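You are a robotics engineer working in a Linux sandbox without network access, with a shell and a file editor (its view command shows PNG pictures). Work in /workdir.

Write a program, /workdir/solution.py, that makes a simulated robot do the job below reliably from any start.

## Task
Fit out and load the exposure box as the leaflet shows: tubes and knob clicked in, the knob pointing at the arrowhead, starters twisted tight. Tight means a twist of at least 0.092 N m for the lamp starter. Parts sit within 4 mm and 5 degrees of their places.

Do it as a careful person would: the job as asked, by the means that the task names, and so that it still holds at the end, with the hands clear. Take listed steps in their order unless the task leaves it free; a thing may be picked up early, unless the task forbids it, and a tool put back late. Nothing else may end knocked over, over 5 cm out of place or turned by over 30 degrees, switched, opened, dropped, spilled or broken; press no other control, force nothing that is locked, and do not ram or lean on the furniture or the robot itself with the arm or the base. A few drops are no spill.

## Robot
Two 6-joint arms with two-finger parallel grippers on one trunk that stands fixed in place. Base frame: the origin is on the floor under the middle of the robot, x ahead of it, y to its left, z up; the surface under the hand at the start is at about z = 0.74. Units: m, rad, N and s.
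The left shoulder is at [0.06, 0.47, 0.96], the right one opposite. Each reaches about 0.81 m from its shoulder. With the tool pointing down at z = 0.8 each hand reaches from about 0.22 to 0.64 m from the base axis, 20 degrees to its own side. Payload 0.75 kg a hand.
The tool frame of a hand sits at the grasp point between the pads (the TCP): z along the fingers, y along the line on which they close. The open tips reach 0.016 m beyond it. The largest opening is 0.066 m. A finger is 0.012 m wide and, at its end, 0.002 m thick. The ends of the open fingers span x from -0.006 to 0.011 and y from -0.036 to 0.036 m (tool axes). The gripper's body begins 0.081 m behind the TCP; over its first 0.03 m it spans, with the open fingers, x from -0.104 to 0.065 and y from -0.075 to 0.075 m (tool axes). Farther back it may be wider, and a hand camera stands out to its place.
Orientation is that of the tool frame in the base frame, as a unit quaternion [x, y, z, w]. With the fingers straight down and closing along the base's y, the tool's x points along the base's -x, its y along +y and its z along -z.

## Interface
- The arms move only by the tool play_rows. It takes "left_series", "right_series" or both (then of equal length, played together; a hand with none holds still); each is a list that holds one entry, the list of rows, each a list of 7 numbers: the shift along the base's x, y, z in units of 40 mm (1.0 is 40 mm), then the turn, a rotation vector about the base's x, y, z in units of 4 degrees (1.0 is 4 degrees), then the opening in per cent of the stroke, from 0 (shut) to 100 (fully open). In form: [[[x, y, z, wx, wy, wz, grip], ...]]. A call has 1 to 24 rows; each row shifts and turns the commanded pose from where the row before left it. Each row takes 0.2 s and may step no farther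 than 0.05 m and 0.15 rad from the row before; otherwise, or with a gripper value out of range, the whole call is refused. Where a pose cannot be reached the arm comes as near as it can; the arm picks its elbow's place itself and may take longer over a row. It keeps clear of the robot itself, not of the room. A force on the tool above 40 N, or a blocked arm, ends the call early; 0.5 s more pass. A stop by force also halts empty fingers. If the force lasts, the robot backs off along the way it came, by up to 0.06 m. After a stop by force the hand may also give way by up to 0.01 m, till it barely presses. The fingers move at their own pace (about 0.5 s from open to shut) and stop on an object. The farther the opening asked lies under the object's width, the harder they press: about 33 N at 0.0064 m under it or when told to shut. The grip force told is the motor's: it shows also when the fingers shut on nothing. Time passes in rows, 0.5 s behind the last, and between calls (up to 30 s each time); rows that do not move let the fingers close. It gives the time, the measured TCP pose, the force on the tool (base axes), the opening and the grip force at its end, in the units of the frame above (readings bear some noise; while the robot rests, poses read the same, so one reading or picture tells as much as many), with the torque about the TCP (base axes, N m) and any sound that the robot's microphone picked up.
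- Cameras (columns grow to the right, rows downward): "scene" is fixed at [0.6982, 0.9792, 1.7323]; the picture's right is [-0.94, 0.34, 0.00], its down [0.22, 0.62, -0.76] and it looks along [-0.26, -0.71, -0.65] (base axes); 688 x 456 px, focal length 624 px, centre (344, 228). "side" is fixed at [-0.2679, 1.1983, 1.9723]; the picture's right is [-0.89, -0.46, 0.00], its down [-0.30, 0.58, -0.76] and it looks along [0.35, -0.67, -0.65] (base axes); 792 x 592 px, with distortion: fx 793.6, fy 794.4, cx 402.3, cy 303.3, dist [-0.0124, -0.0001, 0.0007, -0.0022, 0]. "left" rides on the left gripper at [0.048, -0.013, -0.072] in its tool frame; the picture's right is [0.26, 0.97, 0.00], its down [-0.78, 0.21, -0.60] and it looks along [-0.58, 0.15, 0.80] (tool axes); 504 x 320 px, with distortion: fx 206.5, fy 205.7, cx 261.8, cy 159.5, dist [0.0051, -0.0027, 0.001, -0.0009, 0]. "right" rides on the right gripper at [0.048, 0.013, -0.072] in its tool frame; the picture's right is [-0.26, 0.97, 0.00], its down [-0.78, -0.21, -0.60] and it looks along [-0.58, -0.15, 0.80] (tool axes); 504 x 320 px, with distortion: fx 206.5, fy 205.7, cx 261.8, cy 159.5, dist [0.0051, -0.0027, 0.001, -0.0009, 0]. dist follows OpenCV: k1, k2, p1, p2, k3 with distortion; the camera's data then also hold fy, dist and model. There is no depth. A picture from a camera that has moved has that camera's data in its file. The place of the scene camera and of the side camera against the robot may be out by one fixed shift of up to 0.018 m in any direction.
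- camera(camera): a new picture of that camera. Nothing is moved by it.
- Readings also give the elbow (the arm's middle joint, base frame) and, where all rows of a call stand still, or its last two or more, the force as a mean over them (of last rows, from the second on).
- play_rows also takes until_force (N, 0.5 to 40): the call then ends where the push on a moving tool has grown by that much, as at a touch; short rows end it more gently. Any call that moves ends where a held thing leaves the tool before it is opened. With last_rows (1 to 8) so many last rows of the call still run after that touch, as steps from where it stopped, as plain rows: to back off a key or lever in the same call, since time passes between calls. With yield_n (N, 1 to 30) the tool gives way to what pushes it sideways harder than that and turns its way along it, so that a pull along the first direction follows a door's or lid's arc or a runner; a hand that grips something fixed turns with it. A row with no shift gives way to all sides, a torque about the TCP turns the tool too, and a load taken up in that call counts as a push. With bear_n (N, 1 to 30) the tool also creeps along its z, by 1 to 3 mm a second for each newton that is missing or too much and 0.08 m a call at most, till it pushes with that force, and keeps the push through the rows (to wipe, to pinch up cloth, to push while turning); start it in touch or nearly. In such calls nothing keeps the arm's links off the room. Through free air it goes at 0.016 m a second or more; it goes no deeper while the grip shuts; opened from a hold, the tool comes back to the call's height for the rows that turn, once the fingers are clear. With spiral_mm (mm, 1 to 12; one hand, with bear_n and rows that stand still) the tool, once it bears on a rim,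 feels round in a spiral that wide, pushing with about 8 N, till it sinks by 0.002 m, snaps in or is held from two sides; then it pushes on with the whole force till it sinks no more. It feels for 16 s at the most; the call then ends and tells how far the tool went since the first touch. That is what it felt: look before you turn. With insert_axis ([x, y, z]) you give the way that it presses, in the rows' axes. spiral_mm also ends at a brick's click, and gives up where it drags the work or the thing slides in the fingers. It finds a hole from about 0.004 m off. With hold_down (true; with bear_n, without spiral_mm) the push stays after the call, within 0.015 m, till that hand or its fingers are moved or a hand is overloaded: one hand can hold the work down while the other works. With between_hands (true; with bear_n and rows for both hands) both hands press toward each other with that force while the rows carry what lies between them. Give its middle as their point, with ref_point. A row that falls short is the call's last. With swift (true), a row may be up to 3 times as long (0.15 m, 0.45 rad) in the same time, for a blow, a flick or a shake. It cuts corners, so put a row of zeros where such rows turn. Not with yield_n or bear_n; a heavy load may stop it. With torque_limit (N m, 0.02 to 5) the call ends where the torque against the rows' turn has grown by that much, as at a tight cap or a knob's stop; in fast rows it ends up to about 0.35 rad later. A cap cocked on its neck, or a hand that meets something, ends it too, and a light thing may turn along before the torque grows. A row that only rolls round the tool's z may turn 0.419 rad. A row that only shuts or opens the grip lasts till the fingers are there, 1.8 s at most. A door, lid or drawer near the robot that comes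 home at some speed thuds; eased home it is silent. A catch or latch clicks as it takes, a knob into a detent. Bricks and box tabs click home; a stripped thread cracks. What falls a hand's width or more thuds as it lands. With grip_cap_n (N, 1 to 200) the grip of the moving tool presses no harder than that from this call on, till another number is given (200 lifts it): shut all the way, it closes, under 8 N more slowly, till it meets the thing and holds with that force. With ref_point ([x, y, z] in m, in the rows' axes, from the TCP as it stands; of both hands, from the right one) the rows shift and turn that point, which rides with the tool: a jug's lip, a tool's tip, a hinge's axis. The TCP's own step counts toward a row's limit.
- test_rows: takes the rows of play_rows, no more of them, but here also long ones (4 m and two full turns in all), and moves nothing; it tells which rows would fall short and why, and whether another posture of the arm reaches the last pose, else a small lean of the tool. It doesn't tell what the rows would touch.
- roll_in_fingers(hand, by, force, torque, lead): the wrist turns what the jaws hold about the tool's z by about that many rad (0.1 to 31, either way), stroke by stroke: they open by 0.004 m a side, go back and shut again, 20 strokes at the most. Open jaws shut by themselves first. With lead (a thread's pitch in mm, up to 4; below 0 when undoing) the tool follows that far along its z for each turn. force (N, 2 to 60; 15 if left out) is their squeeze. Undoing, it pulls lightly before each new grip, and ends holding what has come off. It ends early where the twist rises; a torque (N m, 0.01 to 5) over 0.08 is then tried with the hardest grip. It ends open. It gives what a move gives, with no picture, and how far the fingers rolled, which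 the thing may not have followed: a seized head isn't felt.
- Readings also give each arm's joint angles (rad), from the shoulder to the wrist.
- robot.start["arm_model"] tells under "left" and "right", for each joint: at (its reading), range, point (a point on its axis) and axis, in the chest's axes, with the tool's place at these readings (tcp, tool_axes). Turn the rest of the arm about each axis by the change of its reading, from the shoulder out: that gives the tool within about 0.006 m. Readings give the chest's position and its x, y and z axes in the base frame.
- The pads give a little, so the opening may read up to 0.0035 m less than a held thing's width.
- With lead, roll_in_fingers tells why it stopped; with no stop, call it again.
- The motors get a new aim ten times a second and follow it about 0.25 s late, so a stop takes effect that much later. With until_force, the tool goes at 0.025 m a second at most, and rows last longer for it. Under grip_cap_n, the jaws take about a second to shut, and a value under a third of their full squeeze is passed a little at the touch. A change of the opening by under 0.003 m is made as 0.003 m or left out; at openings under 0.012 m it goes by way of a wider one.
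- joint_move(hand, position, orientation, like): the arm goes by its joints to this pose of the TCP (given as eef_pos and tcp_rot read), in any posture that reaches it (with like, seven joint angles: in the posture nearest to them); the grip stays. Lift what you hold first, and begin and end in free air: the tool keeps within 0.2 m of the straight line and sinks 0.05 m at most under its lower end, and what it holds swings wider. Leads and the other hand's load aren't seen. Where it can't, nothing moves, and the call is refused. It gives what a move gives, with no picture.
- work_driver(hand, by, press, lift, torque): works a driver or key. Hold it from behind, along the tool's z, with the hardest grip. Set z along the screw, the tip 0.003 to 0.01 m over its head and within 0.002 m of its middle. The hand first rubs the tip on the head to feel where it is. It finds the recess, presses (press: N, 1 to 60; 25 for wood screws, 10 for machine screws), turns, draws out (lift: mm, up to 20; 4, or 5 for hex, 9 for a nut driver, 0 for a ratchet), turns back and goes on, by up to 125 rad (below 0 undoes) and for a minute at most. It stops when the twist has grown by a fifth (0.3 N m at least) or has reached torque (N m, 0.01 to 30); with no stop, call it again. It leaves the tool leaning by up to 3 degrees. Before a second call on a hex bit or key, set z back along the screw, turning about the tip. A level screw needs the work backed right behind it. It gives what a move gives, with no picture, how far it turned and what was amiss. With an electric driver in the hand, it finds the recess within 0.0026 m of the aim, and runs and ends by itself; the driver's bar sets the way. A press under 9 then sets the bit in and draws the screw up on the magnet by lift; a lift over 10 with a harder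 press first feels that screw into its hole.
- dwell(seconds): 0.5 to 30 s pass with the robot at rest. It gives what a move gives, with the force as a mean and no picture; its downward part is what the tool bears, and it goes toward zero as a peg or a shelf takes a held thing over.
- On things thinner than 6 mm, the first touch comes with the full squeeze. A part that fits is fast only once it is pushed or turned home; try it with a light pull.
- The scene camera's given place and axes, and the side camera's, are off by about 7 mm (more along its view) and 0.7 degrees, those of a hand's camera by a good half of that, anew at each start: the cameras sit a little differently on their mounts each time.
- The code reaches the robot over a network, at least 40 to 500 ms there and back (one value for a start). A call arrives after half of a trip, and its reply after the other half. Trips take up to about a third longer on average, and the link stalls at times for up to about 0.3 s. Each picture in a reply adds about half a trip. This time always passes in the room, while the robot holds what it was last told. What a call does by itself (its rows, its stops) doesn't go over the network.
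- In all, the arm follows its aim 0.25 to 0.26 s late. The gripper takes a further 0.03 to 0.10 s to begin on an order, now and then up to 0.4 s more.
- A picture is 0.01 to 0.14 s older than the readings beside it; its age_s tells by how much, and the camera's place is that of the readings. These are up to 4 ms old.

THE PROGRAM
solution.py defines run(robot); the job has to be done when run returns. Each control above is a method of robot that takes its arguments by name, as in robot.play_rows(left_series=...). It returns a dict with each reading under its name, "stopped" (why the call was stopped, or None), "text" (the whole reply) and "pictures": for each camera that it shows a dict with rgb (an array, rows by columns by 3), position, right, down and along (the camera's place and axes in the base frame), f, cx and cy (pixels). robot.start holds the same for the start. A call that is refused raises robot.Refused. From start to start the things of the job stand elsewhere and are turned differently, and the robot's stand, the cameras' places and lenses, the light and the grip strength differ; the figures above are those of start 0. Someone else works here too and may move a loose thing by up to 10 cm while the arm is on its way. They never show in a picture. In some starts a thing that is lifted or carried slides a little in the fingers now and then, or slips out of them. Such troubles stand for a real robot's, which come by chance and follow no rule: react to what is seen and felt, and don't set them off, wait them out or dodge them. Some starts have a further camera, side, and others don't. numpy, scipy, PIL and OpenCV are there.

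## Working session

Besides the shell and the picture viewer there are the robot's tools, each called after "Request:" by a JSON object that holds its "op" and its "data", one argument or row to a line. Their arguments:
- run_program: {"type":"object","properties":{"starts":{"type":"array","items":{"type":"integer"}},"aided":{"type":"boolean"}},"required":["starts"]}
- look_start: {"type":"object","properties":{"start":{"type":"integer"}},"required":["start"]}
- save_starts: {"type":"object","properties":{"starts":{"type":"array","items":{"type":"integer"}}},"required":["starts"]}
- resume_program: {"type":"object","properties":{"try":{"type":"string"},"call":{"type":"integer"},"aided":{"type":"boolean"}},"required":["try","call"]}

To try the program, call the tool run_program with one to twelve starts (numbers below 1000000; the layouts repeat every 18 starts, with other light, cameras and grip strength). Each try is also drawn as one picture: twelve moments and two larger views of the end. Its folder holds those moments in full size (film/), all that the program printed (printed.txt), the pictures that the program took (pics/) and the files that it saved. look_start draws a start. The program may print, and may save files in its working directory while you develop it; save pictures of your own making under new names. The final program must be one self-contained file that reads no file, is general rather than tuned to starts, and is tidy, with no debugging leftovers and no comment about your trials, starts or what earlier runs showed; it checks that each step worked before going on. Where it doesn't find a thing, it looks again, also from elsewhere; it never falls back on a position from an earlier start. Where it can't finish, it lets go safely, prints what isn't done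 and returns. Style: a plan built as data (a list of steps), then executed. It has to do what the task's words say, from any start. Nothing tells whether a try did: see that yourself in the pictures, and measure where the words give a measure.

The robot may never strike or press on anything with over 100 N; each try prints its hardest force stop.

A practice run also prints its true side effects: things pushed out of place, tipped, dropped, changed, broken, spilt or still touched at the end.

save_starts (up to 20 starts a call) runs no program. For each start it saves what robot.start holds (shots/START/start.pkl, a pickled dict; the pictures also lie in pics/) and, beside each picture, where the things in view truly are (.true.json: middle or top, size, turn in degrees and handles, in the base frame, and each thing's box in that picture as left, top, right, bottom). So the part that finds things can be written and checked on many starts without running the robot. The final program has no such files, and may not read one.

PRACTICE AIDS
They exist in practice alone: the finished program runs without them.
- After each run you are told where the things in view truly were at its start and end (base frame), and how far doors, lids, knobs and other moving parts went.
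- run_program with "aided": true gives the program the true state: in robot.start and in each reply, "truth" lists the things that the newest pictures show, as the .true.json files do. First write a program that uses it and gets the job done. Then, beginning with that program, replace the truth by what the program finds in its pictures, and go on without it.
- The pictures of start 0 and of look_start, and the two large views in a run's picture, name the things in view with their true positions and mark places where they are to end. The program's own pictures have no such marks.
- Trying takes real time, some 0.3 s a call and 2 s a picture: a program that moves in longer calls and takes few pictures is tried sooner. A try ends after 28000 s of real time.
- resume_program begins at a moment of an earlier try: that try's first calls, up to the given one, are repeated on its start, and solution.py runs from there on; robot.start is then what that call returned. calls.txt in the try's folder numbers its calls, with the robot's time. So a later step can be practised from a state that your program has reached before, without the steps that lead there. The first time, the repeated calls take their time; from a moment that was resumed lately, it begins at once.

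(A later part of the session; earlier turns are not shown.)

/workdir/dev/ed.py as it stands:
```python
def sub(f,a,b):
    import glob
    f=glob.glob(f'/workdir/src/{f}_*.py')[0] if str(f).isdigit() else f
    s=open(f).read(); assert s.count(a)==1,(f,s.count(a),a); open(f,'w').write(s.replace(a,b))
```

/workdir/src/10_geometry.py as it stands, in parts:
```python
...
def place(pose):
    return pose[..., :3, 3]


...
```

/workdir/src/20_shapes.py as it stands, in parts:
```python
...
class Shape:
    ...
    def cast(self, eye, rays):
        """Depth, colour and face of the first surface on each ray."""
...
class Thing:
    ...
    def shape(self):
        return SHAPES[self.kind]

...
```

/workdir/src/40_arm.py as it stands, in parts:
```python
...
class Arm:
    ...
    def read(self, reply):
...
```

```bash
cd /workdir && cat src/80_* src/85_* src/88_* src/90_*
```

```text
# ---------------------------------------------------------------------------------------------------------------
# Taking, carrying and leaving things
# ---------------------------------------------------------------------------------------------------------------

HOVER = 50.0
BETWEEN_PADS = shift(PAD_MIDDLE, 0, 9)


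def lifted(pose, height):
    return shift(z=height) @ pose


def has_hold(arm):
    return abs(arm.gap - arm.grasp.width + 1.5) < 4


def carried(arm):
    """The held thing as it stands in the room."""
    return Thing(arm.held.kind, arm.pose() @ arm.held.pose)


def fit_between_pads(view, thing, pads):
    """The pose of a held thing, which may have slid or swung between the pads."""
    shape = thing.shape
    lever = norm(thing.middle - place(pads)) + shape.radius
    poses = pads @ turn(Y, np.linspace(-3, 3, 7) * min(5 / lever, 0.12)) @ inverse(pads) @ thing.pose
    offsets = np.array([(x, 0, z) for x, z in product(np.linspace(-9, 9, 9), repeat=2)]) @ pads[:3, :3].T
    scores = np.array([agreement(view, shape, pose, offsets)[0] for pose in poses])
    starts = [thing.pose] + [shift(*offsets[scores[k].argmax()]) @ poses[k] for k in (-scores.max(1)).argsort()[:4]]
    spread = (2.5, 0.4, 1.5, 0.008, 2.5 / lever, 0.012)
    if thing.kind == 'glass':  # Its bright frame mirrors the room, so its edges count for less.
        spread = (2.0, 0.2, 0.3, 0.004, 0.004, 0.005)
    fits = [fit(view, shape, pose, spread, pads, (), (10, 6, 4, 3, 2.5)) for pose in starts]
    merits = np.array([(met - 0.15).sum() * max(0.1, 0.5 + agreement(view, shape, pose)[0][0]) for pose, met in fits])
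    pose = fits[merits.argmax() if merits.max() > 1.3 * merits[0] + 3 else 0][0]
    return pose @ turn(Z, line_angle(view, pose)) if thing.kind == 'knob' else pose


def look_in_hand(arm):
    """Takes a picture and finds in it how the thing lies between the fingers."""
    if not has_hold(arm):
        raise Setback(f'the {arm.held.kind} is not between the fingers')
    view = arm.view()
    arm.held.pose = inverse(arm.pose()) @ fit_between_pads(view, carried(arm), arm.pose() @ BETWEEN_PADS)
    return view


def resists_pull(arm):
    """Tries with a light pull whether what the fingers grip is fast, and gives way again if it is."""
    start = arm.pose()
    arm.glide(lifted(start, 9), 5, touching=True)
    fast = arm.pose()[Z, 3] < start[Z, 3] + 3.5
    if fast:
        arm.glide(start, touching=True)
    return fast


def let_go(arm, room, spare):
    """Opens the fingers and draws them up; gives the thing."""
    thing = carried(arm)
    arm.grip(arm.grasp.width + spare)
    arm.held = None
    room.things.append(thing)
    arm.glide(lifted(arm.pose(), HOVER))
    return thing


def lift_out(arm, room):
    """Lifts the held thing, unless it is fast in the box."""
    if arm.held.kind in ('tube', 'starter', 'knob') and room.ground(carried(arm).middle) and resists_pull(arm):
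        raise Setback(f'the {let_go(arm, room, 7).kind} is stuck')
    arm.glide(lifted(arm.pose(), 25))


def close_on(arm, room, thing, tool):
    """Comes down around the thing, grips it and lifts it."""
    room.misses.append(tool)
    arm.glide(lifted(tool, 24))
    arm.settle(lifted(tool, 24), tolerance=1.3)
    if arm.glide(tool, 8, touching=True)['stopped'] or arm.pose()[Z, 3] > tool[Z, 3] + 5:
        raise Setback(f'the fingers met something at the {thing.kind}')
    arm.grip(0)
    if not has_hold(arm):
        raise Setback(f'the fingers did not shut on the {thing.kind}')
    miss = to_vector(inverse(arm.pose()) @ tool) * (1, 0, 1, 0, 1, 0)
    arm.held, arm.clicked = Thing(thing.kind, from_vector(miss) @ inverse(arm.grasp.pose)), False
    room.things.remove(thing)
    room.misses.pop()
    if not room.ground(thing.middle):
        room.homes[thing.kind] = thing.pose
    lift_out(arm, room)


def set_down(arm, room, pose):
    """Leaves the held thing at this pose, on a level."""
    travel(arm, room, arm.solve(lifted(pose @ inverse(arm.held.pose), 30)))
    look_in_hand(arm)
    tool = pose @ inverse(arm.held.pose)
    arm.glide(lifted(tool, 8))
    arm.glide(lifted(tool, -2), 4, touching=True)
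    arm.relax()
    thing = let_go(arm, room, arm.grasp.opening - arm.grasp.width)
    thing.pose = shift(*(place(thing.pose) - place(pose))[:2]) @ pose
    room.lost[thing.kind] = thing.middle
    return thing


def put_aside(arms, arm, room):
    """Sets the held thing down on the table, if it can be where the last of its kind was taken."""
    thing = carried(arm)
    places = np.array([room.homes.get(thing.kind, shift(x=-1000)), *resting_places(arms, room, thing, thing.pose)])
    costs, tools = grasp_costs(arm, room, thing, places, arm.grasp, arm.grasp.opening)
    costs[1:] += 1
    if not np.isfinite(costs.min()):
        raise Setback(f'there is no place to leave the {thing.kind}')
    set_down(arm, room, tools[costs.argmin()] @ inverse(arm.grasp.pose))


def choose(arms, room, kind, goal, begun):
    """A loose thing of the kind and its next leg: the one that is under way, else the nearest that can be taken."""
    if not room.loose(kind) and not look_for(arms, room, lambda: room.loose(kind), [kind], room.lost.get(kind)):
        raise Failure(f'no {kind} was found')
    for thing in sorted(room.loose(kind), key=lambda thing: norm(thing.middle - begun)):
        room.lost[kind] = thing.middle
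        if leg := next_leg(arms, room, thing, goal):
            return thing, leg
    raise Setback(f'no grasp takes a {kind} to its place')


def fetch(arms, room, kind, goal):
    """Ends with a thing of the kind in a hand that can take it to the goal; gives that arm and the goal as gripped."""
    begun = place(goal)
    for _ in range(10):
        thing, leg = choose(arms, room, kind, goal, begun)
        arm, planned, begun = leg.arm, thing.pose, thing.middle
        make_way(arms, room, arm)
        arm.grasp, arm.opening = leg.grasp, leg.grasp.opening
        travel(arm, room, arm.solve(lifted(leg.tool, HOVER)))
        room.update(arm.view(), [kind], thing)
        tool = thing.pose @ inverse(planned) @ leg.tool
        change = difference(tool, leg.tool)
        if thing not in room.things or norm(change[:3]) > 8 or norm(change[3:]) > 0.15:
            continue
        close_on(arm, room, thing, tool)
        if leg.last:
            return arm, leg.end
        begun = set_down(arm, room, leg.end).middle
    raise Setback(f'the {kind} could not be brought')
# ---------------------------------------------------------------------------------------------------------------
# Putting the parts in their places
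# ---------------------------------------------------------------------------------------------------------------

TIGHT_READING = 0.16
# Offsets from the aim at which a part is tried, one after the other, till it slips into its guide.
FEELING = [(radius * np.cos(2.4 * k), radius * np.sin(2.4 * k)) for k, radius in enumerate(np.linspace(0, 2.2, 18))]


@dataclass
class Step:
    """A part goes to a pose in the frame of its base.

    It meets its guide at the entry height above that pose and slides down to the rest height; finish does the rest.
    """
    name: str
    kind: str
    base: str
    pose: np.ndarray
    entry: float
    rest: float
    finish: object


def base_of(room, step):
    return next(thing for thing in room.all(step.base) if thing.fitted)


def as_seen(view, room, arm, base):
    """How the picture has the base moved from where it is known: that is what is left of the arm's errors."""
    others = room.besides(base) + ([carried(arm)] if arm.held else [])
    spread = (2, 2, 1.5, 0.005, 0.005, 0.008 if base is room.box else 0.02)
    return fit(view, base.shape, base.pose, spread, view.pose, others, (7, 4, 3, 2.5))[0] @ inverse(base.pose)


def above(arm, goal):
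    return carried(arm).pose[Z, 3] - goal[Z, 3]


def lower_into(arm, room, step, goal):
    """Brings the held part down into its guide, feeling around for it; gives the goal as the arm has it."""
    lowest = shift(z=arm.held.shape.corners[0, Z]) if step.kind != 'tube' else shift()
    travel(arm, room, arm.solve(lifted(goal @ inverse(arm.held.pose), step.entry + 22)))
    for x, y in FEELING:
        arm.glide(lifted(goal @ inverse(arm.held.pose), step.entry + 6))
        aim = as_seen(look_in_hand(arm), room, arm, base_of(room, step)) @ goal
        tool = shift(x, y) @ aim @ inverse(arm.held.pose)
        centres, radii = hand_spheres(arm.gap)
        if joint_margin(arm.solve(tool)) < -0.1 or room.clearance(transform(tool, centres), radii) < -3:
            raise Setback(f'the {step.kind} has slid too far in the fingers')
        arm.settle(lifted(tool, step.entry + 5), place(arm.held.pose @ lowest))
        arm.glide(lifted(tool, max(step.entry - 5, step.rest)), 4, touching=True)
        if above(arm, aim) > step.entry - 2.5:
            arm.glide(arm.pose(), push=-9 * UP)
        if above(arm, aim) < max(step.entry - 2.5, step.rest + 1):
            arm.glide(lifted(tool, step.rest - 1.5), 5, touching=True)
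            if above(arm, aim) < step.rest + 3:
                return aim
    raise Setback(f'the {step.kind} did not go into its place')


def lay_in(arm, room, goal, aim):
    """Trims the place of a part that just lies in its seat, and lets go."""
    arm.relax()
    arm.settle(lifted(aim, above(arm, aim)) @ inverse(arm.held.pose), place(arm.held.pose), 0.7)
    return let_go(arm, room, 8), True


def push_till_click(arm, tool):
    for force in 14, 21, 26, 30:
        halfway = shift(*(place(arm.pose()) - place(tool))[:2] / 2) @ tool
        if arm.clicked or arm.glide(halfway, 3, push=-force * UP)['stopped']:
            break
    arm.relax()


def click_in(arm, room, goal, aim):
    """Pushes the part home while it is held, and with the fingertips if it slides in them."""
    push_till_click(arm, aim @ inverse(arm.held.pose))
    thing = let_go(arm, room, 7)
    if not arm.clicked:
        tips = np.array([PAD_MIDDLE, 0, 16])
        top = place(aim) * (1, 1, 0) + UP * transform(aim, thing.shape.points)[:, Z].max()
        tool = shift(*top - place(arm.pose() @ shift(*tips))) @ arm.pose()
        arm.grip(7 if thing.kind == 'tube' else 12)
        arm.settle(lifted(tool, 10), tips)
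        arm.glide(lifted(tool, 2), 4, touching=True)
        push_till_click(arm, tool)
        arm.glide(lifted(arm.pose(), HOVER))
    return thing, arm.clicked


def twisting_stroke(arm, room, thing):
    """The longest run of tool poses, 4 degrees apart, that turn a starter clockwise with a fairly upright tool."""
    tools = thing.pose @ turn(Z, -circle(90)) @ np.array([[grasp.pose] for grasp in GRASPS['starter'][:len(TILTS)]])
    joints = arm.solve(tools)
    centres, radii = hand_spheres(30)
    usable = (joint_margin(joints) > 0.02) & (room.clearance(transform(tools, centres), radii, [thing]) > 1)
    usable &= np.abs(joints - np.roll(joints, -1, 1)).max(-1) < 0.3
    runs = np.cumprod([np.roll(usable, -k, 1) for k in range(36)], 0).sum(0)
    merit = runs - 0.45 * np.abs(TILTS)[:, None] - 0.5 * norm(joints - arm.joints) - 100 * (runs < 4)
    tilt, first = np.unravel_index(merit.argmax(), merit.shape)
    return np.roll(tools[tilt], -first, 0)[:runs[tilt, first] + 1]


def twist_tight(arm, room, goal, aim):
    """Turns the starter, stroke by stroke, well beyond its quarter turn, till the fingers slip on it at its stop.

    The stop shows in the twist at the wrist or, failing that, in that the starter resists a pull.
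    """
    arm.relax()
    thing = let_go(arm, room, 12)
    thing.pose, degrees, signs = goal, 0, 0
    stroke = twisting_stroke(arm, room, thing)
    while degrees < 260 and signs < 2 and len(stroke) > 3:
        travel(arm, room, arm.solve(lifted(stroke[0], 30)))
        tools = as_seen(arm.view(), room, arm, room.box) @ stroke
        arm.settle(lifted(tools[0], 22), place(BETWEEN_PADS), 1.0)
        arm.glide(tools[0], 8, touching=True)
        arm.grip(0)
        if not has_hold(arm):
            raise Setback('the starter is not in its socket')
        tools = tools[1:]
        while len(tools) and signs < 2:
            part, tools = np.split(tools, [max(3, (124 - degrees) // 4)])
            arm.drive(arm.solve(part[::-2][::-1]), push=-5 * UP)
            degrees += 4 * len(part)
            twist = abs(arm.torque @ arm.pose()[:3, Z])
            signs += degrees >= 124 and (twist > TIGHT_READING or degrees > 200 and resists_pull(arm))
        arm.grip(33)
        arm.glide(lifted(arm.pose(), 30))
    arm.glide(lifted(arm.pose(), 20))
    return thing, signs >= 2


def misfit(arm, room, step, thing, goal):
    """Looks at a part that was let go; gives the shift and turn by which it is off its place."""
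    view = (step.finish is lay_in and look(arm, room, thing.middle, 210)) or arm.view()
    moved, others = as_seen(view, room, arm, base_of(room, step)), room.besides(thing)
    results = [scored_fit(view, thing.kind, pose, (3, 3, 2, 0.02, 0.02, 0.08), None, others, (9, 6, 4, 3, 2.5))
               for pose in (moved @ goal, thing.pose)]
    pose, score, _ = max(results, key=lambda result: result[1])
    if score < 0.5 * LOOKS[thing.kind].enough:
        raise Setback(f'the {thing.kind} does not show in its place')
    thing.pose = inverse(moved) @ pose
    return difference(thing.pose, goal)


def carry_out(arms, room, step, leeway):
    """Fetches a part, puts it in and checks it. The leeway, from 0 to 1, eases the check toward the task's limits."""
    arm, goal = fetch(arms, room, step.kind, base_of(room, step).pose @ step.pose)
    thing, done = step.finish(arm, room, goal, lower_into(arm, room, step, goal))
    room.lost[step.kind] = thing.middle
    error = misfit(arm, room, step, thing, goal)
    if not done:
        raise Setback(f'the {step.kind} is not fast')
    if step.finish is lay_in:
        limits = np.array([2.2 + 1.5 * leeway, 4, 3.5 * DEG, (2.5 + 2 * leeway) * DEG])
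    else:
        limits = np.array([6, 6, 15 * DEG, 4.5 * DEG if step.kind == 'knob' else np.inf])
    if (np.abs([norm(error[:2]), error[2], norm(error[3:5]), error[5]]) > limits).any():
        raise Setback(f'the {step.kind} is {norm(error[:3]):.1f} mm and {norm(error[3:]) / DEG:.1f} degrees off')
    thing.pose, thing.fitted = thing.pose if step.finish is lay_in else goal, True


def clear_hands(arms, room):
    """Leaves the hands empty and clear; what is still held goes back to the table."""
    for arm in arms:
        if arm.held and has_hold(arm):
            lift_out(arm, room)
            put_aside(arms, arm, room)
        elif not is_parked(arm):
            if arm.held:
                room.lost[arm.held.kind], arm.held = carried(arm).middle, None
            arm.grip(max(arm.gap + 10, 30))
            arm.glide(lifted(arm.pose(), 40))
# ---------------------------------------------------------------------------------------------------------------
# The plan, in the leaflet's order
# ---------------------------------------------------------------------------------------------------------------

ATTEMPTS = 7
PLAN = [
    *(Step(f'tube {number}', 'tube', 'box', shift(x, WELL_Y, 22) @ turn(Z, np.pi / 2) @ LYING, 17, 1.5, click_in)
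      for number, x in enumerate(CLIP_XS[::-1], 1)),
    *(Step(f'starter {number}', 'starter', 'box', shift(x, SOCKET_Y, 40.5), 12, 0.5, twist_tight)
      for number, x in enumerate(SOCKET_XS[::-1], 1)),
    Step('knob', 'knob', 'box', shift(*SHAFT, 34.8), 10, 1.5, click_in),
    Step('glass', 'glass', 'box', shift(0, WELL_Y, LEDGE_Z), 5.5, 0, lay_in),
    Step('screen', 'screen', 'box', shift(0, WELL_Y, LEDGE_Z + PANE_Z), 13, 0, lay_in),
    Step('pad', 'pad', 'screen', shift(z=2), 26, 0, lay_in),
    *(Step(f'weight {number}', 'weight', 'pad', shift(0, y, 21), 29, 0, lay_in)
      for number, y in enumerate((PIN_Y, -PIN_Y), 1)),
]
def persist(arms, room, step):
    """Carries out a step, starting over after each setback."""
    for attempt in range(ATTEMPTS):
        try:
            if attempt:
                clear_hands(arms, room)
                take_stock(arms, room, step.kind)
            return carry_out(arms, room, step, min(attempt / 4, 1))
        except Setback as setback:
            print(f'{step.name}, attempt {attempt + 1}: {setback}')
    raise Failure(f'gave up on {step.name}')


def run(robot):
    arms, room, waiting = [Arm(robot, 'left'), Arm(robot, 'right')], Room(), list(PLAN)
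    try:
        survey(arms, room)
        while waiting:
            persist(arms, room, waiting[0])
            print(f'{waiting.pop(0).name}: done')
    except (Failure, robot.Refused) as trouble:
        print(f'Stopped: {trouble}. Not done: {", ".join(step.name for step in waiting)}.')
    try:
        clear_hands(arms, room)
        make_way(arms, room)
    except (Failure, robot.Refused) as trouble:
        print(f'The arms are not parked: {trouble}.')
```

```bash
cd /workdir && cat tmp/over.py; echo ------; cat tmp/t63.py; echo ------; cat tmp/t62.py; echo -----; cat dev/lib.py; echo ----; cat dev/tools.py; cat dev/all.py; cat build.sh; cat tmp/mem.py
```

```text
E=lambda k,d: float(os.environ.get(k,d))
SUN=(12,0,11,(PANE_Z,PANE_Z+.1),'black')
TELLING={'glass':Shape(mirrored((68,78),(-104,104),(17.9,18),'metal',X),[SUN],step=E('ST',1.5)),
 'pad':Shape([((-24.5,24.5),(-7,7),(21,50),'brown')],[(0,y,3.5,(21,50),'steel') for y in(-PIN_Y,PIN_Y)],step=1.5)}
def fit_between_pads(view, thing, pads):
    shape = TELLING.get(thing.kind, thing.shape)
    lever = norm(thing.middle - place(pads)) + thing.shape.radius
    swings = pads @ turn(Y, np.array([-2, -1, 1, 2]) * min(5 / lever, 0.12)) @ inverse(pads)
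    starts = np.vstack([shift(z=[0, -3, -6, -9]), swings]) @ thing.pose
    spread = (E('SX',2.5), 0.3, E('SZ',1.0), E('SRX',0.008), E('SRY',2) / lever, 0.01)
    fits = [fit(view, shape, pose, spread, pads, (), (10, 6, 4, 3, 2.5)) for pose in starts]
    merits = np.array([(met - 0.15).sum() * max(0.1, 0.5 + agreement(view, shape, pose)[0][0]) for pose, met in fits])
    if os.environ.get('VV'): print(merits.round(0),np.round([m.mean() for _,m in fits],2))
    pose = fits[merits.argmax() if merits.max() > E('SW',1.2) * merits[0] + 3 else 0][0]
    return pose
------
# in-hand fit: KINDS [slides]; error in tool axes (x,y,z mm; tilt deg)
exec(open('/workdir/dev/lib.py').read())
if os.path.exists('/workdir/tmp/over.py'): exec(open('/workdir/tmp/over.py').read())
np.set_printoptions(precision=1)
V=os.environ.get('V')
for k in sys.argv[1].split(','):
    R={}
    for d,v in stored(k,'hand'):
        if d['n']>2 or (d['run'],d['i'])>('018_start29',500) and d['run']=='018_start29' and k=='glass': continue
        if k in('starter','tube') and d['i']%2: continue
        pads=d['tool']@BETWEEN_PADS; e0=place(d['prior'])-place(d['true'])
        base=d['prior'] if abs(e0[2])<4 else shift(z=-e0[2])@d['prior']
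        cases={'none':d['prior']}
        if len(sys.argv)>2:
            lever=norm(Thing(k,base).middle-place(pads))+SHAPES[k].radius
            cases.update(down4=shift(z=4)@base,down8=shift(z=8)@base,side5=shift(*(5*(-1)**d['i']*pads[:3,0]))@base,swing=pads@turn(Y,min(8/lever,.25)*(-1)**d['i'])@inverse(pads)@base)
        for name,prior in cases.items():
            P=fit_between_pads(v,Thing(k,prior),pads); tl=angle_between(P[:3,2],UP)/DEG
            e=[*((place(P)-place(d['true']))@d['tool'][:3,:3]),tl-d['tilt'] if k!='tube' else abs(tl-90)]
            R.setdefault(name,[]).append(e)
            if V and (max(abs(e[0]),abs(e[2]))>2.5 or abs(e[3])>4): print('   ',d['run'],d['i'],d['where'],name,np.array(e))
        R.setdefault('prior',[]).append([*(e0@d['tool'][:3,:3]),0])
    print(k,len(R['none']))
    for s,r in R.items():
        r=np.array(r); print(f'   {s:6s} med',np.median(r,0),'sd',r.std(0),'max',abs(r).max(0),'bad',((abs(r[:,0])>2.5)|(abs(r[:,2])>3.5)|(abs(r[:,3])>5)).sum())
------
exec(open('/workdir/dev/lib.py').read())
np.set_printoptions(precision=1)
SUN=np.array([12,0,PANE_Z])
def sun_offset(view,pose,reach=12):
    ring=place(turn(Z,circle(40))@shift(1))
    offs=place(shift(*np.meshgrid(*[np.arange(-reach,reach+.1,.4)]*2))).reshape(-1,3)
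    light=np.log(view.smooth.mean(2)+.05)
    px=[view.project(transform(pose,SUN+offs[:,None]+r*ring)) for r in(10.2,11.8)]
    s=(np.clip(sample(light,px[1])-sample(light,px[0]),-.2,.2)*sample(view.free,px[1])).mean(1)
    good=s>s.max()-0.015
    return np.average(offs[good],0,s[good]-s.max()+.015),s.max()
ims=[]
for d,v in stored('glass','hand','hover','check','stock'):
    M=d['true']; o,s=sun_offset(v,M)
    if s<0.1: 
        o2,s2=sun_offset(v,M@turn(Z,np.pi))
        if s2>s: M,o,s=M@turn(Z,np.pi),o2,s2
    T=inverse(M)@d['tool']
    pr=err_of(d['prior'],M)[:3] if d['prior'] is not None else ''
    print(d['run'],d['i'],d['what'],d['where'][:9],'tilt',d['tilt'],'cam',place(inverse(M)@v.pose).round(),'sun off',o[:2],'%.2f'%s,pr)
-----
"""loads the sources as one namespace, for offline work"""
import glob as _g, pickle, json, os, time, sys
sys.path.insert(0,'/workdir/tmp')
for _f in sorted(_g.glob('/workdir/src/[1-8]*.py')): exec(compile(open(_f).read(),_f,'exec'))
from mont import mont
np.set_printoptions(precision=2,suppress=True,linewidth=200)
def load(run): return pickle.load(open(f'/workdir/runs/{run}/log.pkl','rb'))
_maps={}
def picture(run,log,i,cam):
    if run not in _maps:
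        m={}
        for c in('left','right','scene','side'):
            files=sorted(_g.glob(f'/workdir/runs/{run}/pics/*_{c}.png'),key=lambda f:int(os.path.basename(f).split('_')[0]))
            idx=[k for k,e in enumerate(log) if c in (e[2].get('pictures') or {})]
            m.update({(k,c):f for k,f in zip(idx[::-1],files[::-1])})
        _maps[run]=m
    return dict(log[i][2]['pictures'][cam],rgb=cv2.imread(_maps[run][i,cam])[:,:,::-1].copy())
def draw(v,items=(),k=2,mask=False,gamma=0.75):
    im=255*(np.clip(v.rgb[:,:,::-1],0,255)/255)**gamma
    if mask: im[...,2]+=60*(1-v.free)
    im=cv2.resize(np.clip(im,0,255).astype(np.uint8),None,fx=k,fy=k,interpolation=cv2.INTER_CUBIC)
    for kind,M in items:
        for p in (visible_edges(v,SHAPES[kind],M,())[1]+0.5)*k-0.5: cv2.circle(im,(int(p[0]*16),int(p[1]*16)),12,(0,0,255),-1,cv2.LINE_AA,4)
    return im
def show(ims,cols,w,h,labels=None): cv2.imwrite('/workdir/tmp/a.png',mont(ims,cols,w,h,labels) if labels else mont(ims,cols,w,h))
def told(p):
    M=shift(*(np.array(p['position'])*1000-[0,0,740])); M[:3,:3]=Rotation.from_matrix(np.array([p['right'],p['down'],p['along']]).T).as_matrix(); return M
def tcp(r,s):
    M=shift(*(np.array(r[s+'_eef_pos'])*1000-[0,0,740])); M[:3,:3]=Rotation.from_quat(r[s+'_tcp_rot']).as_matrix(); return M
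def plot(D,w=420,h=280,title='',dots=False,x=None):
    D=np.asarray(D,float).reshape(len(D),-1); im=np.full((h,w,3),255,np.uint8); lo,hi=min(D.min(),0),max(D.max(),0)+1e-9
    x=np.arange(len(D)) if x is None else np.asarray(x,float); xs=35+(x-x.min())/max(np.ptp(x),1e-9)*(w-45); fy=lambda y:h-12-(y-lo)/(hi-lo)*(h-30)
    st=10**np.floor(np.log10((hi-lo)/2)); st*=2 if (hi-lo)/st>10 else 1
    for y in np.arange(np.ceil(lo/st)*st,hi,st): cv2.line(im,(30,int(fy(y))),(w,int(fy(y))),(215,215,215) if abs(y)>1e-9 else (0,0,0)); cv2.putText(im,f'{y:g}'[:5],(0,int(fy(y))+4),0,.38,(0,0,0))
    for c,d in zip([(0,0,220),(0,160,0),(220,0,0),(0,170,220),(200,0,200),(120,120,120)],D.T):
        P=np.c_[xs,fy(d)].astype(np.int32)
        if dots:
            for p in P: cv2.circle(im,tuple(p),2,c,-1)
        else: cv2.polylines(im,[P],False,c,1,cv2.LINE_AA)
    cv2.putText(im,f'{title} x:{x.min():.3g}..{x.max():.3g}',(40,12),0,.45,(0,0,0)); return im
exec(open('/workdir/dev/tools.py').read().split('def true_pose')[1].split('def extra')[0].join(['def true_pose','']))
_casts={}
def cast_of(run,log,side):
    if (run,side) not in _casts:
        c=[view_at(run,log,i,0).own_cast() for i in [i for i,e in enumerate(log) if e[0]=='camera' and e[1]['camera']==side][:18]]
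        _casts[run,side]=np.median([x for x in c if x is not None],0)
    return _casts[run,side]
def views(run,whats,log=None):
    """(view, tags, true things in the estimated world) with the final calibration"""
    log=log or load(run); cal={t['side']:t['cal'] for _,_,_,t in log if 'cal' in t}
    tb=[true_pose(t)[1] for e in log for t in e[2].get('truth',[]) if 'box' in t['name']][0]; W=views.W=cal["right"][3]@inverse(tb)
    for i,(n,kw,r,t) in enumerate(log):
        if n=='camera' and t.get('what') in whats:
            zero,base,mount=cal[t['side']][:3]; v=View(picture(run,log,i,t['side']),base@forward(t['joints']+zero)@mount,cast_of(run,log,t['side']))
            for side,part in product((-1,1),(np.vstack([FINGER_TIP,FINGER_WAIST,FINGER_ROOT]),KNUCKLE)): v.cover(transform(inverse(mount),on_finger(part,t['gap'],side)))
            T=[true_pose(x) for x in r['truth']]
            yield v,t,[Thing(k,W@M) for k,M in T if k in SHAPES]
def crop(v,items,k=3,pad=12):
    uv=np.vstack([v.project(transform(M,SHAPES[kd].points)) for kd,M in items]); lo=np.clip(uv.min(0)-pad,0,v.size-8).astype(int)*k; hi=np.clip(uv.max(0)+pad,8,v.size).astype(int)*k
    return draw(v,items,k)[lo[1]:hi[1],lo[0]:hi[0]]
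RUNS8=[f'008_start{n}' for n in(0,2,3,6,10,15)]
def layout(k):
    """arms and a room from the truth of a saved start"""
    class R: start=pickle.load(open(f'/workdir/shots/{k}/start.pkl','rb'))
    T={}
    for f in _g.glob(f'/workdir/shots/{k}/pics/*.true.json'):
        for t in json.load(open(f))['things']: T[t['name'],tuple(np.round(t['centre'],2))]=t
    room=Room(); room.things+=[Thing(*true_pose(t)) for t in T.values() if true_pose(t)[0] in SHAPES]
    room.box.fitted=True; room.bare=5.*((GRID[...,0]>room.box.pose[0,3]-200)&(abs(GRID[...,1])<650))
    for t in T.values():
        if "rest" in t["name"]: room.covered=9.*(abs(transform(inverse(true_pose(t)[1]),GRID)[...,:2])<52).all(-1)
    return [Arm(R,'left'),Arm(R,'right')],room
def shots_of(run,whats,log=None):
    """(index, view as the program had it, tags, true things in the estimated world)"""
    log=log or load(run); cal={t['side']:t['cal'] for _,_,_,t in log if 'cal' in t}
    tb=[true_pose(t)[1] for e in log for t in e[2].get('truth',[]) if 'box' in t['name']][0]; W=views.W=cal["right"][3]@inverse(tb)
    for i,(n,kw,r,t) in enumerate(log):
        if n=='camera' and t.get('what') in whats:
            v=View(picture(run,log,i,t['side']),t['pose'],cast_of(run,log,t['side']))
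            for side,part in product((-1,1),(np.vstack([FINGER_TIP,FINGER_WAIST,FINGER_ROOT]),KNUCKLE)): v.cover(transform(inverse(t['mount']),on_finger(part,t['gap'],side)))
            yield i,v,t,[Thing(k,W@M) for k,M in map(true_pose,r['truth']) if k in SHAPES]

def view_at(run,log,i,cast=1):
    """the picture of call i as the program had it"""
    t=log[i][3]; v=View(picture(run,log,i,t['side']),t['pose'],cast_of(run,log,t['side']) if cast else np.zeros(3)); v.joints=t['joints']
    for side,part in product((-1,1),(np.vstack([FINGER_TIP,FINGER_WAIST,FINGER_ROOT]),KNUCKLE)): v.cover(transform(inverse(t['mount']),on_finger(part,t['gap'],side)))
    return v
def world(log):
    """true -> estimated world"""
    return [t['box'] for *_,t in log if 'box' in t][0]@inverse([true_pose(t)[1] for e in log for t in e[2].get('truth',[]) if 'box' in t['name']][0])

def replay_view(a,run,log,i):
    """Arm.view of the present code on a logged picture"""
    t=log[i][3]; a.joints,a.gap=t['joints'],t['gap']
    class R:
        @staticmethod
        def camera(camera): return dict(pictures={camera:picture(run,log,i,camera)})
    a.robot=R; return a.view()
def stored(kind,*whats):
    if not hasattr(stored,'D'): stored.D=pickle.load(open('/workdir/tmp/views.pkl','rb'))
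    for d in stored.D:
        if d['kind']==kind and d['what'] in whats:
            v=View(d['pic'],d['pose'],d['cast']); v.free=d['free'].astype(np.float32); yield d,v
def err_of(P,M):
    """error of P against truth M in the truth's axes (mm, deg), modulo half turns"""
    e=to_vector(inverse(M)@P)
    if abs(e[5])>2: e=to_vector(inverse(M)@P@turn(Z,np.pi))
    return e*[1,1,1,1/DEG,1/DEG,1/DEG]
----
# development only
import pickle as _pk, time as _time, sys as _sys, traceback as _tb
np.set_printoptions(precision=0, suppress=True, linewidth=200, legacy="1.25")
def _callers():
    f, out = _sys._getframe(2), []
    while f:
        if f.f_code.co_name not in ('g', 'call', '<lambda>', '<module>'): out.append(f.f_code.co_name)
        if f.f_code.co_name == 'run': break
        f = f.f_back
    return out[::-1]
class Rec:
    def __init__(s, robot):
        s._r = robot; s.start = robot.start; s.Refused = robot.Refused; s.step = 'survey'; s.room = None
        s.log = [('start', {}, s._strip(robot.start), {})]; s.time = 0; s.first = 0; Rec.me = s
    def _strip(s, r):
        r = dict(r)
        if r.get('pictures'): r['pictures'] = {c: {k: v for k, v in p.items() if k != 'rgb'} for c, p in r['pictures'].items()}
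        return r
    def __getattr__(s, name):
        f = getattr(s._r, name)
        def call(**kw):
            r = f(**kw); s.log.append((name, kw, s._strip(r), dict(step=s.step, stack=_callers(), cpu=_time.process_time()))); s.time = r.get('time_s', s.time); return r
        return call
    def tag(s, **kw): s.log[-1][3].update(kw)
    def note(s, *a): s.log[-1][3].setdefault('notes', []).append(' '.join(map(str, a)))
    def save(s): _pk.dump(s.log, open('log.pkl', 'wb'))
def _wrap(cls, name, after):
    f = getattr(cls, name)
    def g(s, *a, **k):
        r = f(s, *a, **k); after(s, r, *a, **k); return r
    setattr(cls, name, g)
def _after(name, after):
    f = globals()[name]
    def g(*a, **k):
        r = f(*a, **k); after(r, *a, **k); return r
    globals()[name] = g
def _things(room): return room and [(t.kind, t.pose, t.fitted) for t in room.things]
_wrap(Arm, 'view', lambda s, v: s.robot.tag(side=s.side, joints=s.joints, gap=s.gap, pose=v.pose, mount=s.mount, zero=s.zero, base=s.base, cast=v.cast, held=s.held and (s.held.kind, s.held.pose), things=_things(s.robot.room)))
_wrap(Arm, 'command', lambda s, r, aims, **k: s.robot.tag(side=s.side, joints=s.joints, aim=s.aim, aims=np.array(aims), pose=s.pose(), held=s.held and (s.held.kind, s.held.pose)))
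_wrap(Arm, 'drive', lambda s, r, path, push=NO_PUSH, **k: s.robot.tag(path=np.array(path), push=push, goal=s.pose(path[-1])))
_wrap(Room, '__init__', lambda s, r: setattr(Rec.me, 'room', s))
_wrap(Room, 'update', lambda s, r, *a, **k: Rec.me.tag(things_after=_things(s)))
_wrap(Setback, '__init__', lambda s, r, text: Rec.me.note('SETBACK', text))
_after('look_in_hand', lambda v, arm: Rec.me.tag(held_after=arm.held.pose))
_after('as_seen', lambda M, view, room, arm, base: Rec.me.tag(as_seen=M))
_after('misfit', lambda r, *a: (Rec.me.note('misfit', *np.round(r[:3], 1), '|', *np.round(r[3:] / DEG, 1)), Rec.me.tag(misfit=r, goal=a[4], thing=(a[3].kind, a[3].pose))))
_after('follow_box', lambda r, room, view: (Rec.me.note('box', *np.round(place(room.box.pose)[:2], 1)), Rec.me.tag(box=room.box.pose)))
_after('next_leg', lambda l, arms, room, thing, *a: Rec.me.note('leg', l and (l.arm.side, GRASPS[thing.kind].index(l.grasp), l.grasp.width, round(angle_between(l.tool[:3, Z], -UP) / DEG), place(thing.pose), place(l.end), l.last)))
def true_pose(t):
    c = np.array(t['centre']) * 1000 - [0, 0, 740]; a = t['yaw'] * DEG; n = t['name']
    kind = next(k for k in ('box', 'leaflet', 'rest', 'tube', 'starter', 'knob', 'glass', 'screen', 'pad', 'weight', '') if k in n)
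    if kind == 'tube' or kind == 'starter' and 60 < t['tilt'] < 120: return kind, shift(*c) @ turn(Z, a) @ LYING
    if kind == 'starter': return kind, shift(*c) @ turn(Y, t['tilt'] * DEG)
    if kind == 'leaflet': return kind, shift(c[0], c[1], 0) @ turn(Z, a + 90 * DEG) @ shift(x=-96.5) @ turn(Y, 36 * DEG)
    return kind, shift(c[0], c[1], c[2] - 500 * t['size'][2]) @ turn(Z, a + 90 * DEG)
def extra(r):
    return [l for l in r['text'].split('\n') if l and not l.startswith(('left_', 'right_', 'time_s', 'chest', 'left joints', 'right joints'))]
def checkpoint(robot, name, arms, room):
    n = len(robot.log) - 1 + robot.first
    _pk.dump((n, [{k: (v.__dict__ if isinstance(v, (Thing, Grasp)) else v) for k, v in a.__dict__.items() if k != 'robot'} for a in arms], {k: ([t.__dict__ for t in v] if k == 'things' else v) for k, v in room.__dict__.items()}), open(f'ck_{n}_{name.replace(" ", "")}.pkl', 'wb'))
    return n
def restore(robot, path):
    robot.first, As, R = _pk.load(open(path, 'rb')); arms = []
    for d in As:
        a = Arm.__new__(Arm); a.__dict__.update(d); a.robot = robot; a.held = a.held and Thing(**a.held); a.grasp = a.grasp and Grasp(**a.grasp); arms.append(a)
    room = Room(); room.__dict__.update(R); room.things = [Thing(**t) for t in room.things]
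    return arms, room
_persist, _run = persist, run
def persist(arms, room, step):
    Rec.me.step = step.name; checkpoint(Rec.me, step.name, arms, room); Rec.me.tag(box=room.box.pose); Rec.me.save()
    return _persist(arms, room, step)
_print = print
def print(*a):
    if not str(a[0]).endswith(': done'): _print(f'[{len(Rec.me.log) - 1}]', *a)
def run(robot):
    robot = Rec(robot)
    try: globals().get('main', _run)(robot)
    finally: robot.save(); _print('time', robot.time, 'cpu', round(_time.process_time()), 'calls', len(robot.log))
# whole program, logged
#!/bin/bash
# build.sh [dev files]  -> solution.py ; without an argument the final program
cd /workdir
files=$(ls src/[1-9]*.py); if [ -n "$1" ]; then files="$files dev/tools.py $*"; fi
python - $files <<'P'
import sys
open('solution.py','w').write('\n\n\n'.join(open(f).read().strip('\n') for f in sys.argv[1:])+'\n')
P
python -c "import ast;ast.parse(open('/workdir/solution.py').read())" && wc -l solution.py
_p=print
import resource,sys,os,time
sys.argv=['x','0']
src=open('/workdir/dev/mock.py').read().replace("S['run'](Mock(int(sys.argv[1])))","")
exec(src)
S['PLAN'].clear()
t=time.process_time(); _p('before',resource.getrusage(0).ru_maxrss//1024)
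S['run'](Mock(0)); _p('peak MB',resource.getrusage(0).ru_maxrss//1024,'cpu',time.process_time()-t)
```

```bash
cd /workdir && cat dev/mock.py && cat dev/tr.py && cat dev/ed.py && cat tmp/mkglass.py && free -m && ls runs
```

```text
"""smoke test: python dev/mock.py START  (kinematic robot, crude pictures)"""
import sys, pickle, numpy as np, cv2, os
os.chdir('/workdir/tmp'); S={}; exec(compile(open('/workdir/solution.py').read(),'solution.py','exec'),S); globals().update({k:v for k,v in S.items() if k[0]!='_'})
exec(open('/workdir/dev/tools.py').read().split('def true_pose')[1].split('def extra')[0].join(['def true_pose','']))
RGB=dict(teal=(52,80,95),steel=(170,180,180),white=(225,228,222),paper=(215,220,215),wood=(190,150,85),dark=(50,52,50),lilac=(180,175,220),green=(70,145,95),pink=(190,90,140),brown=(150,88,55),red=(190,62,57),hole=(60,20,20),ply=(190,155,100),plastic=(225,228,222),black=(50,52,50),metal=(190,195,190),mirror=(120,110,95),pane=(112,108,92))
class Mock:
    class Refused(Exception): pass
    def __init__(s,k):
        s.start=pickle.load(open(f'/workdir/shots/{k}/start.pkl','rb')); import json,glob
        T={}
        for f in glob.glob(f'/workdir/shots/{k}/pics/*.true.json'):
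            for t in json.load(open(f))['things']: T[t['name'],tuple(np.round(t['centre'],2))]=t
        s.start['truth']=list(T.values()); s.things=[Thing(*true_pose(t)) for t in T.values() if true_pose(t)[0] in SHAPES]; s.t=0
        s.A={c:Arm(s,c) for c in('left','right')}; s.cmd={c:forward(a.joints) for c,a in s.A.items()}; s.held={}
        pass
    def reply(s,**k):
        r=dict(stopped=None,text='',time_s=s.t,**k)
        for c,a in s.A.items(): r.update({c+'_joint angles':np.insert(np.round(a.joints/.001534)*.001534*a.mirror,2,0),c+'_finger_gap':a.gap/1000,c+'_contact_force':[0,0,0],c+'_wrist_torque':[0,0,0],c+'_finger_force':0})
        return r
    def play_rows(s,**kw):
        fr=sys._getframe(); names=[]
        while fr: names.append(fr.f_code.co_name); fr=fr.f_back
        for c,a in s.A.items():
            for row in kw.get(c+'_series',[[]])[0]:
                v=np.array(row[:6])*np.repeat([40,4*DEG],3); assert norm(v[:3])<=50 and norm(v[3:])<=.15 and 0<=row[6]<=100 and len(kw[c+'_series'][0])<=24
                s.cmd[c]=displaced(s.cmd[c],v); q=backward(s.cmd[c]); a.joints=a.joints if 'push_till_click' in names else np.clip(a.joints,q-.95*a.leads(a.joints,np.ones(6),np.zeros(3)),q-.95*a.leads(a.joints,-np.ones(6),np.zeros(3))); s.t+=.2; g=row[6]*.66
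                if c in s.held:
                    t,M=s.held[c]; t.pose=a.pose()@M
                    if g<=a.gap: continue
                    del s.held[c]
                if g<a.gap:
                    for t in s.things:
                        ys=np.linspace(-a.gap/2,a.gap/2,67); d=t.shape.distance(transform(inverse(t.pose)@a.pose(),np.c_[0*ys+3,ys,0*ys+11]))
                        if t.kind not in('box','rest') and (d<0).any() and np.ptp(ys[d<0])>g:
                            g=np.ptp(ys[d<0]); s.held[c]=t,shift(y=-ys[d<0].mean())@inverse(a.pose())@t.pose
                a.gap=g
        s.t+=.7; r=s.reply()
        if 'push_till_click' in names: r['text']='heard: snap'
        if 'twist_tight' in names: r['left_wrist_torque']=r['right_wrist_torque']=[0,0,.25]
        return r
    def camera(s,camera):
        a=s.A[camera]; p=dict(s.start['pictures'][camera],dist=[0]*5); v=View(p,a.pose()@a.mount); s.t+=.5
        px=np.stack(np.meshgrid(np.arange(504.),np.arange(320.)),-1).reshape(-1,2); R=v.rays(px); P=v.on_level(px,0)
        im=np.where(((P[:,0]>190)&(P[:,0]<850)&(abs(P[:,1])<700))[:,None],(140.,117,94),(110.,130,125)); D=np.full(len(px),1e5)
        for t in s.things:
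            M=inverse(t.pose)@v.pose; k=np.flatnonzero(norm(np.cross(unit(R),transform(inverse(M),[t.shape.middle])[0]))<t.shape.radius)
            if not len(k): continue
            d,c,f=t.shape.cast(place(M),R[k]@M[:3,:3].T); h=d<D[k]; D[k[h]]=d[h]
            for n in set(c[h]): m=h&(c==n); im[k[m]]=np.outer(np.array([.7,.82,1,.88])[f[m]],RGB[n])
        im=im.reshape(320,504,3).astype(np.uint8)
        for side in(-1,1):
            for part in(np.vstack([FINGER_TIP,FINGER_WAIST]),KNUCKLE): cv2.fillConvexPoly(im,cv2.convexHull((16*v.pixels(transform(inverse(a.mount),on_finger(part,a.gap,side)))).astype(np.int32)),(35,35,35),cv2.LINE_AA,4)
        return dict(pictures={camera:dict(p,rgb=im)},text='',stopped=None,truth=s.start['truth'])
    def __getattr__(s,n): return lambda **k: s.reply()
S['run'](Mock(int(sys.argv[1])))
"""trace: python dev/tr.py RUN [first last | step]"""
exec(open('/workdir/dev/lib.py').read())
np.set_printoptions(precision=1)
run=sys.argv[1]; log=load(run) if run!='mock' else pickle.load(open('/workdir/tmp/log.pkl','rb'))
a=sys.argv[2:]
tb=[true_pose(t)[1] for e in log for t in e[2].get('truth',[]) if 'box' in t['name']]; eb=[t['box'] for *_,t in log if 'box' in t]
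W=eb[0]@inverse(tb[0]) if tb and eb else None
def V(v,d=1): return '('+','.join(f'{x:.{d}f}' for x in v)+')'
if not a:
    last=None
    for i,(n,kw,r,t) in enumerate(log):
        if t.get('step')!=last: last=t.get('step'); print(f"\n{i} t={r.get('time_s',0):.0f} cpu={t.get('cpu',0):.0f} {last}:",end=' ')
        for x in t.get('notes',[]): print(f'[{i}]',x,end=' ')
        if r.get('stopped'): print(f'[{i}] STOP',r['stopped'][:40],end=' ')
    print(); sys.exit()
for i,(n,kw,r,t) in enumerate(log):
    if not (int(a[0])<=i<=int(a[1]) if a[0].isdigit() else t.get('step','').replace(' ','')==a[0]): continue
    st='>'.join(x for x in t.get('stack',[])[-4:] if x not in('command','drive','run','persist','carry_out','view')); s=t.get('side')
    o=f'{i} {s and s[0]} {st}'
    if n=='play_rows' and 'pose' not in t: continue
    if n=='play_rows':
        o+=' '+V(place(t['pose']))
        if 'goal' in t: o+=' err'+V(place(t['pose'])-place(t['goal']))
        if np.any(t.get('push',0)): o+=f" push{-t['push'][2]:.0f}"
        if 'travel' not in st: o+=' F'+V(r[s+'_contact_force'],0)+f" g{1000*r[s+'_finger_gap']:.1f}"
        if 'twist' in st: o+=f" Tz{r[s+'_wrist_torque'][2]:.2f} j6 {t['joints'][5]/DEG:.0f}"
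        if t['held'] and 'travel' not in st: o+=' held'+V(place(t['pose']@t['held'][1]))
        if t['held'] and 'travel' not in st and W is not None and r.get('truth'):
            P=t['pose']@t['held'][1]; T=[(W@true_pose(x)[1],x['tilt']) for x in r['truth'] if true_pose(x)[0]==t['held'][0]]
            if T: M,tl=min(T,key=lambda M:norm(place(M[0])-place(P))); o+=' true'+V(place(M))+f' {tl:.0f}'+(f' yaw{np.arctan2(M[1,0],M[0,0])/DEG:.0f}/{np.arctan2(P[1,0],P[0,0])/DEG:.0f}' if t['held'][0] in('knob','screen','pad','glass') else '')
        o+=' '.join(' '+l[:90] for l in r['text'].split('\n') if l.startswith('heard') or 'reach' in l)+(' STOP '+r['stopped'][:60] if r.get('stopped') else '')
    elif n=='camera':
        if 'as_seen' in t: o+=' seen'+V(place(t['as_seen']@t['pose']@inverse(t['mount']))-place(t['pose']@inverse(t['mount'])))
        if 'held_after' in t:
            d=difference(t['held_after'],t['held'][1]); o+=' inhand'+V(d[:3])+V(d[3:]/DEG)
            if W is not None:
                P=t['pose']@inverse(t['mount'])@t['held_after']; T=[W@M for k,M in map(true_pose,r['truth']) if k==t['held'][0]]
                if T: M=min(T,key=lambda M:norm(place(M)-place(P))); o+=' est-true'+V(place(P)-place(M))+' tilt%.1f'%min(x['tilt'] if true_pose(x)[0]==t['held'][0] and norm(place(W@true_pose(x)[1])-place(M))<.1 else 999 for x in r['truth'])
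    print(o,*[x.replace('array','').replace('np.True_','T').replace('np.False_','F') for x in t.get('notes',[])])
def sub(f,a,b):
    import glob
    f=glob.glob(f'/workdir/src/{f}_*.py')[0] if str(f).isdigit() else f
    s=open(f).read(); assert s.count(a)==1,(f,s.count(a),a); open(f,'w').write(s.replace(a,b))
# collect pictures: hover / in-hand / check views for each kind, with truth
exec(open('/workdir/dev/lib.py').read())
out=[]
for run in sys.argv[1:]:
    log=load(run); W=world(log); cnt={}
    for i,(n,kw,r,t) in enumerate(log):
        if n!='camera' or t['step']=='survey': continue
        st=t['stack']; k=t['step'].split()[0]
        what='hand' if 'held_after' in t else 'check' if 'misfit' in st else 'hover' if st[-2]=='fetch' else 'stock' if 'take_stock' in st else None
        if what is None: continue
        T=t['pose']@inverse(t['mount'])
        if what=='hand':
            if 'close_on' in log[i-3][3].get('stack',[])+log[i-4][3].get('stack',[])+log[i-2][3].get('stack',[]) or 'anchor' not in cnt: cnt['anchor']=t['held'][1]; cnt['n']=0
            cnt['n']+=1
            if cnt['n']>3: continue
        c=[(W@true_pose(x)[1],x['tilt']) for x in r['truth'] if true_pose(x)[0]==k]
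        if not c: continue
        M,tilt=min(c,key=lambda M:norm(place(M[0])-place(T))); v=view_at(run,log,i)
        out.append(dict(run=run,i=i,kind=k,what=what,pic=picture(run,log,i,t['side']),pose=v.pose,cast=v.cast,free=v.free.astype(np.uint8),tool=T,true=M,tilt=tilt,
             prior=T@cnt['anchor'] if what=='hand' else None,n=cnt.get('n'),things=t['things'],after=t.get('things_after'),step=t['step'],where=st[-3]))
pickle.dump(out,open('/workdir/tmp/views.pkl','wb')); from collections import Counter; print(Counter((o['kind'],o['what']) for o in out))
               total        used        free      shared  buff/cache   available
Mem:            3984         339        3398          13         472        3644
Swap:              0           0           0
002_start1
003_start1
004_start1
005_start1
006_start0
006_start11
006_start13
006_start8
007_start0
007_start6
008_start0
008_start10
008_start15
008_start2
008_start3
008_start6
009_start2
010_start11
010_start2
011_start2
012_start0
012_start1
013_start1
014_start0
014_start3
014_start8
015_start3
016_start3
017_start0
017_start3
017_start8
018_start18
018_start20
018_start24
018_start29
018_start30
018_start34
019_start18
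019_start20
019_start29
019_start34
020_start36
020_start38
020_start39
020_start42
020_start43
020_start47
020_start49
020_start52
020_start53
```

```bash
cd /workdir && python - <<'E'
exec(open('dev/ed.py').read())
sub('dev/mock.py',"d,c,f=t.shape.cast(place(M),R[k]@M[:3,:3].T);","d,c,f=map(np.concatenate,zip(*[t.shape.cast(place(M),R[kk]@M[:3,:3].T) for kk in np.array_split(k,len(k)//4000+1)]));")
E
time python tmp/mem2.py | grep -v done
```

```text
start 93
mockcam peak 137 rss before 98 after 116
fit_fingers peak 211 rss before 116 after 116
fit_fingers peak 223 rss before 156 after 127
fit_fingers peak 236 rss before 170 after 141
fit_fingers peak 266 rss before 205 after 185
fit_fingers peak 283 rss before 210 after 187
fit_fingers peak 296 rss before 225 after 200
fit_fingers peak 326 rss before 256 after 231
fit_fingers peak 339 rss before 272 after 244
fit_fingers peak 355 rss before 288 after 258
fit_fingers peak 368 rss before 296 after 271
fit_fingers peak 381 rss before 311 after 284
peak 385 303
real	1m24.371s
user	1m32.495s
sys	0m0.935s
```

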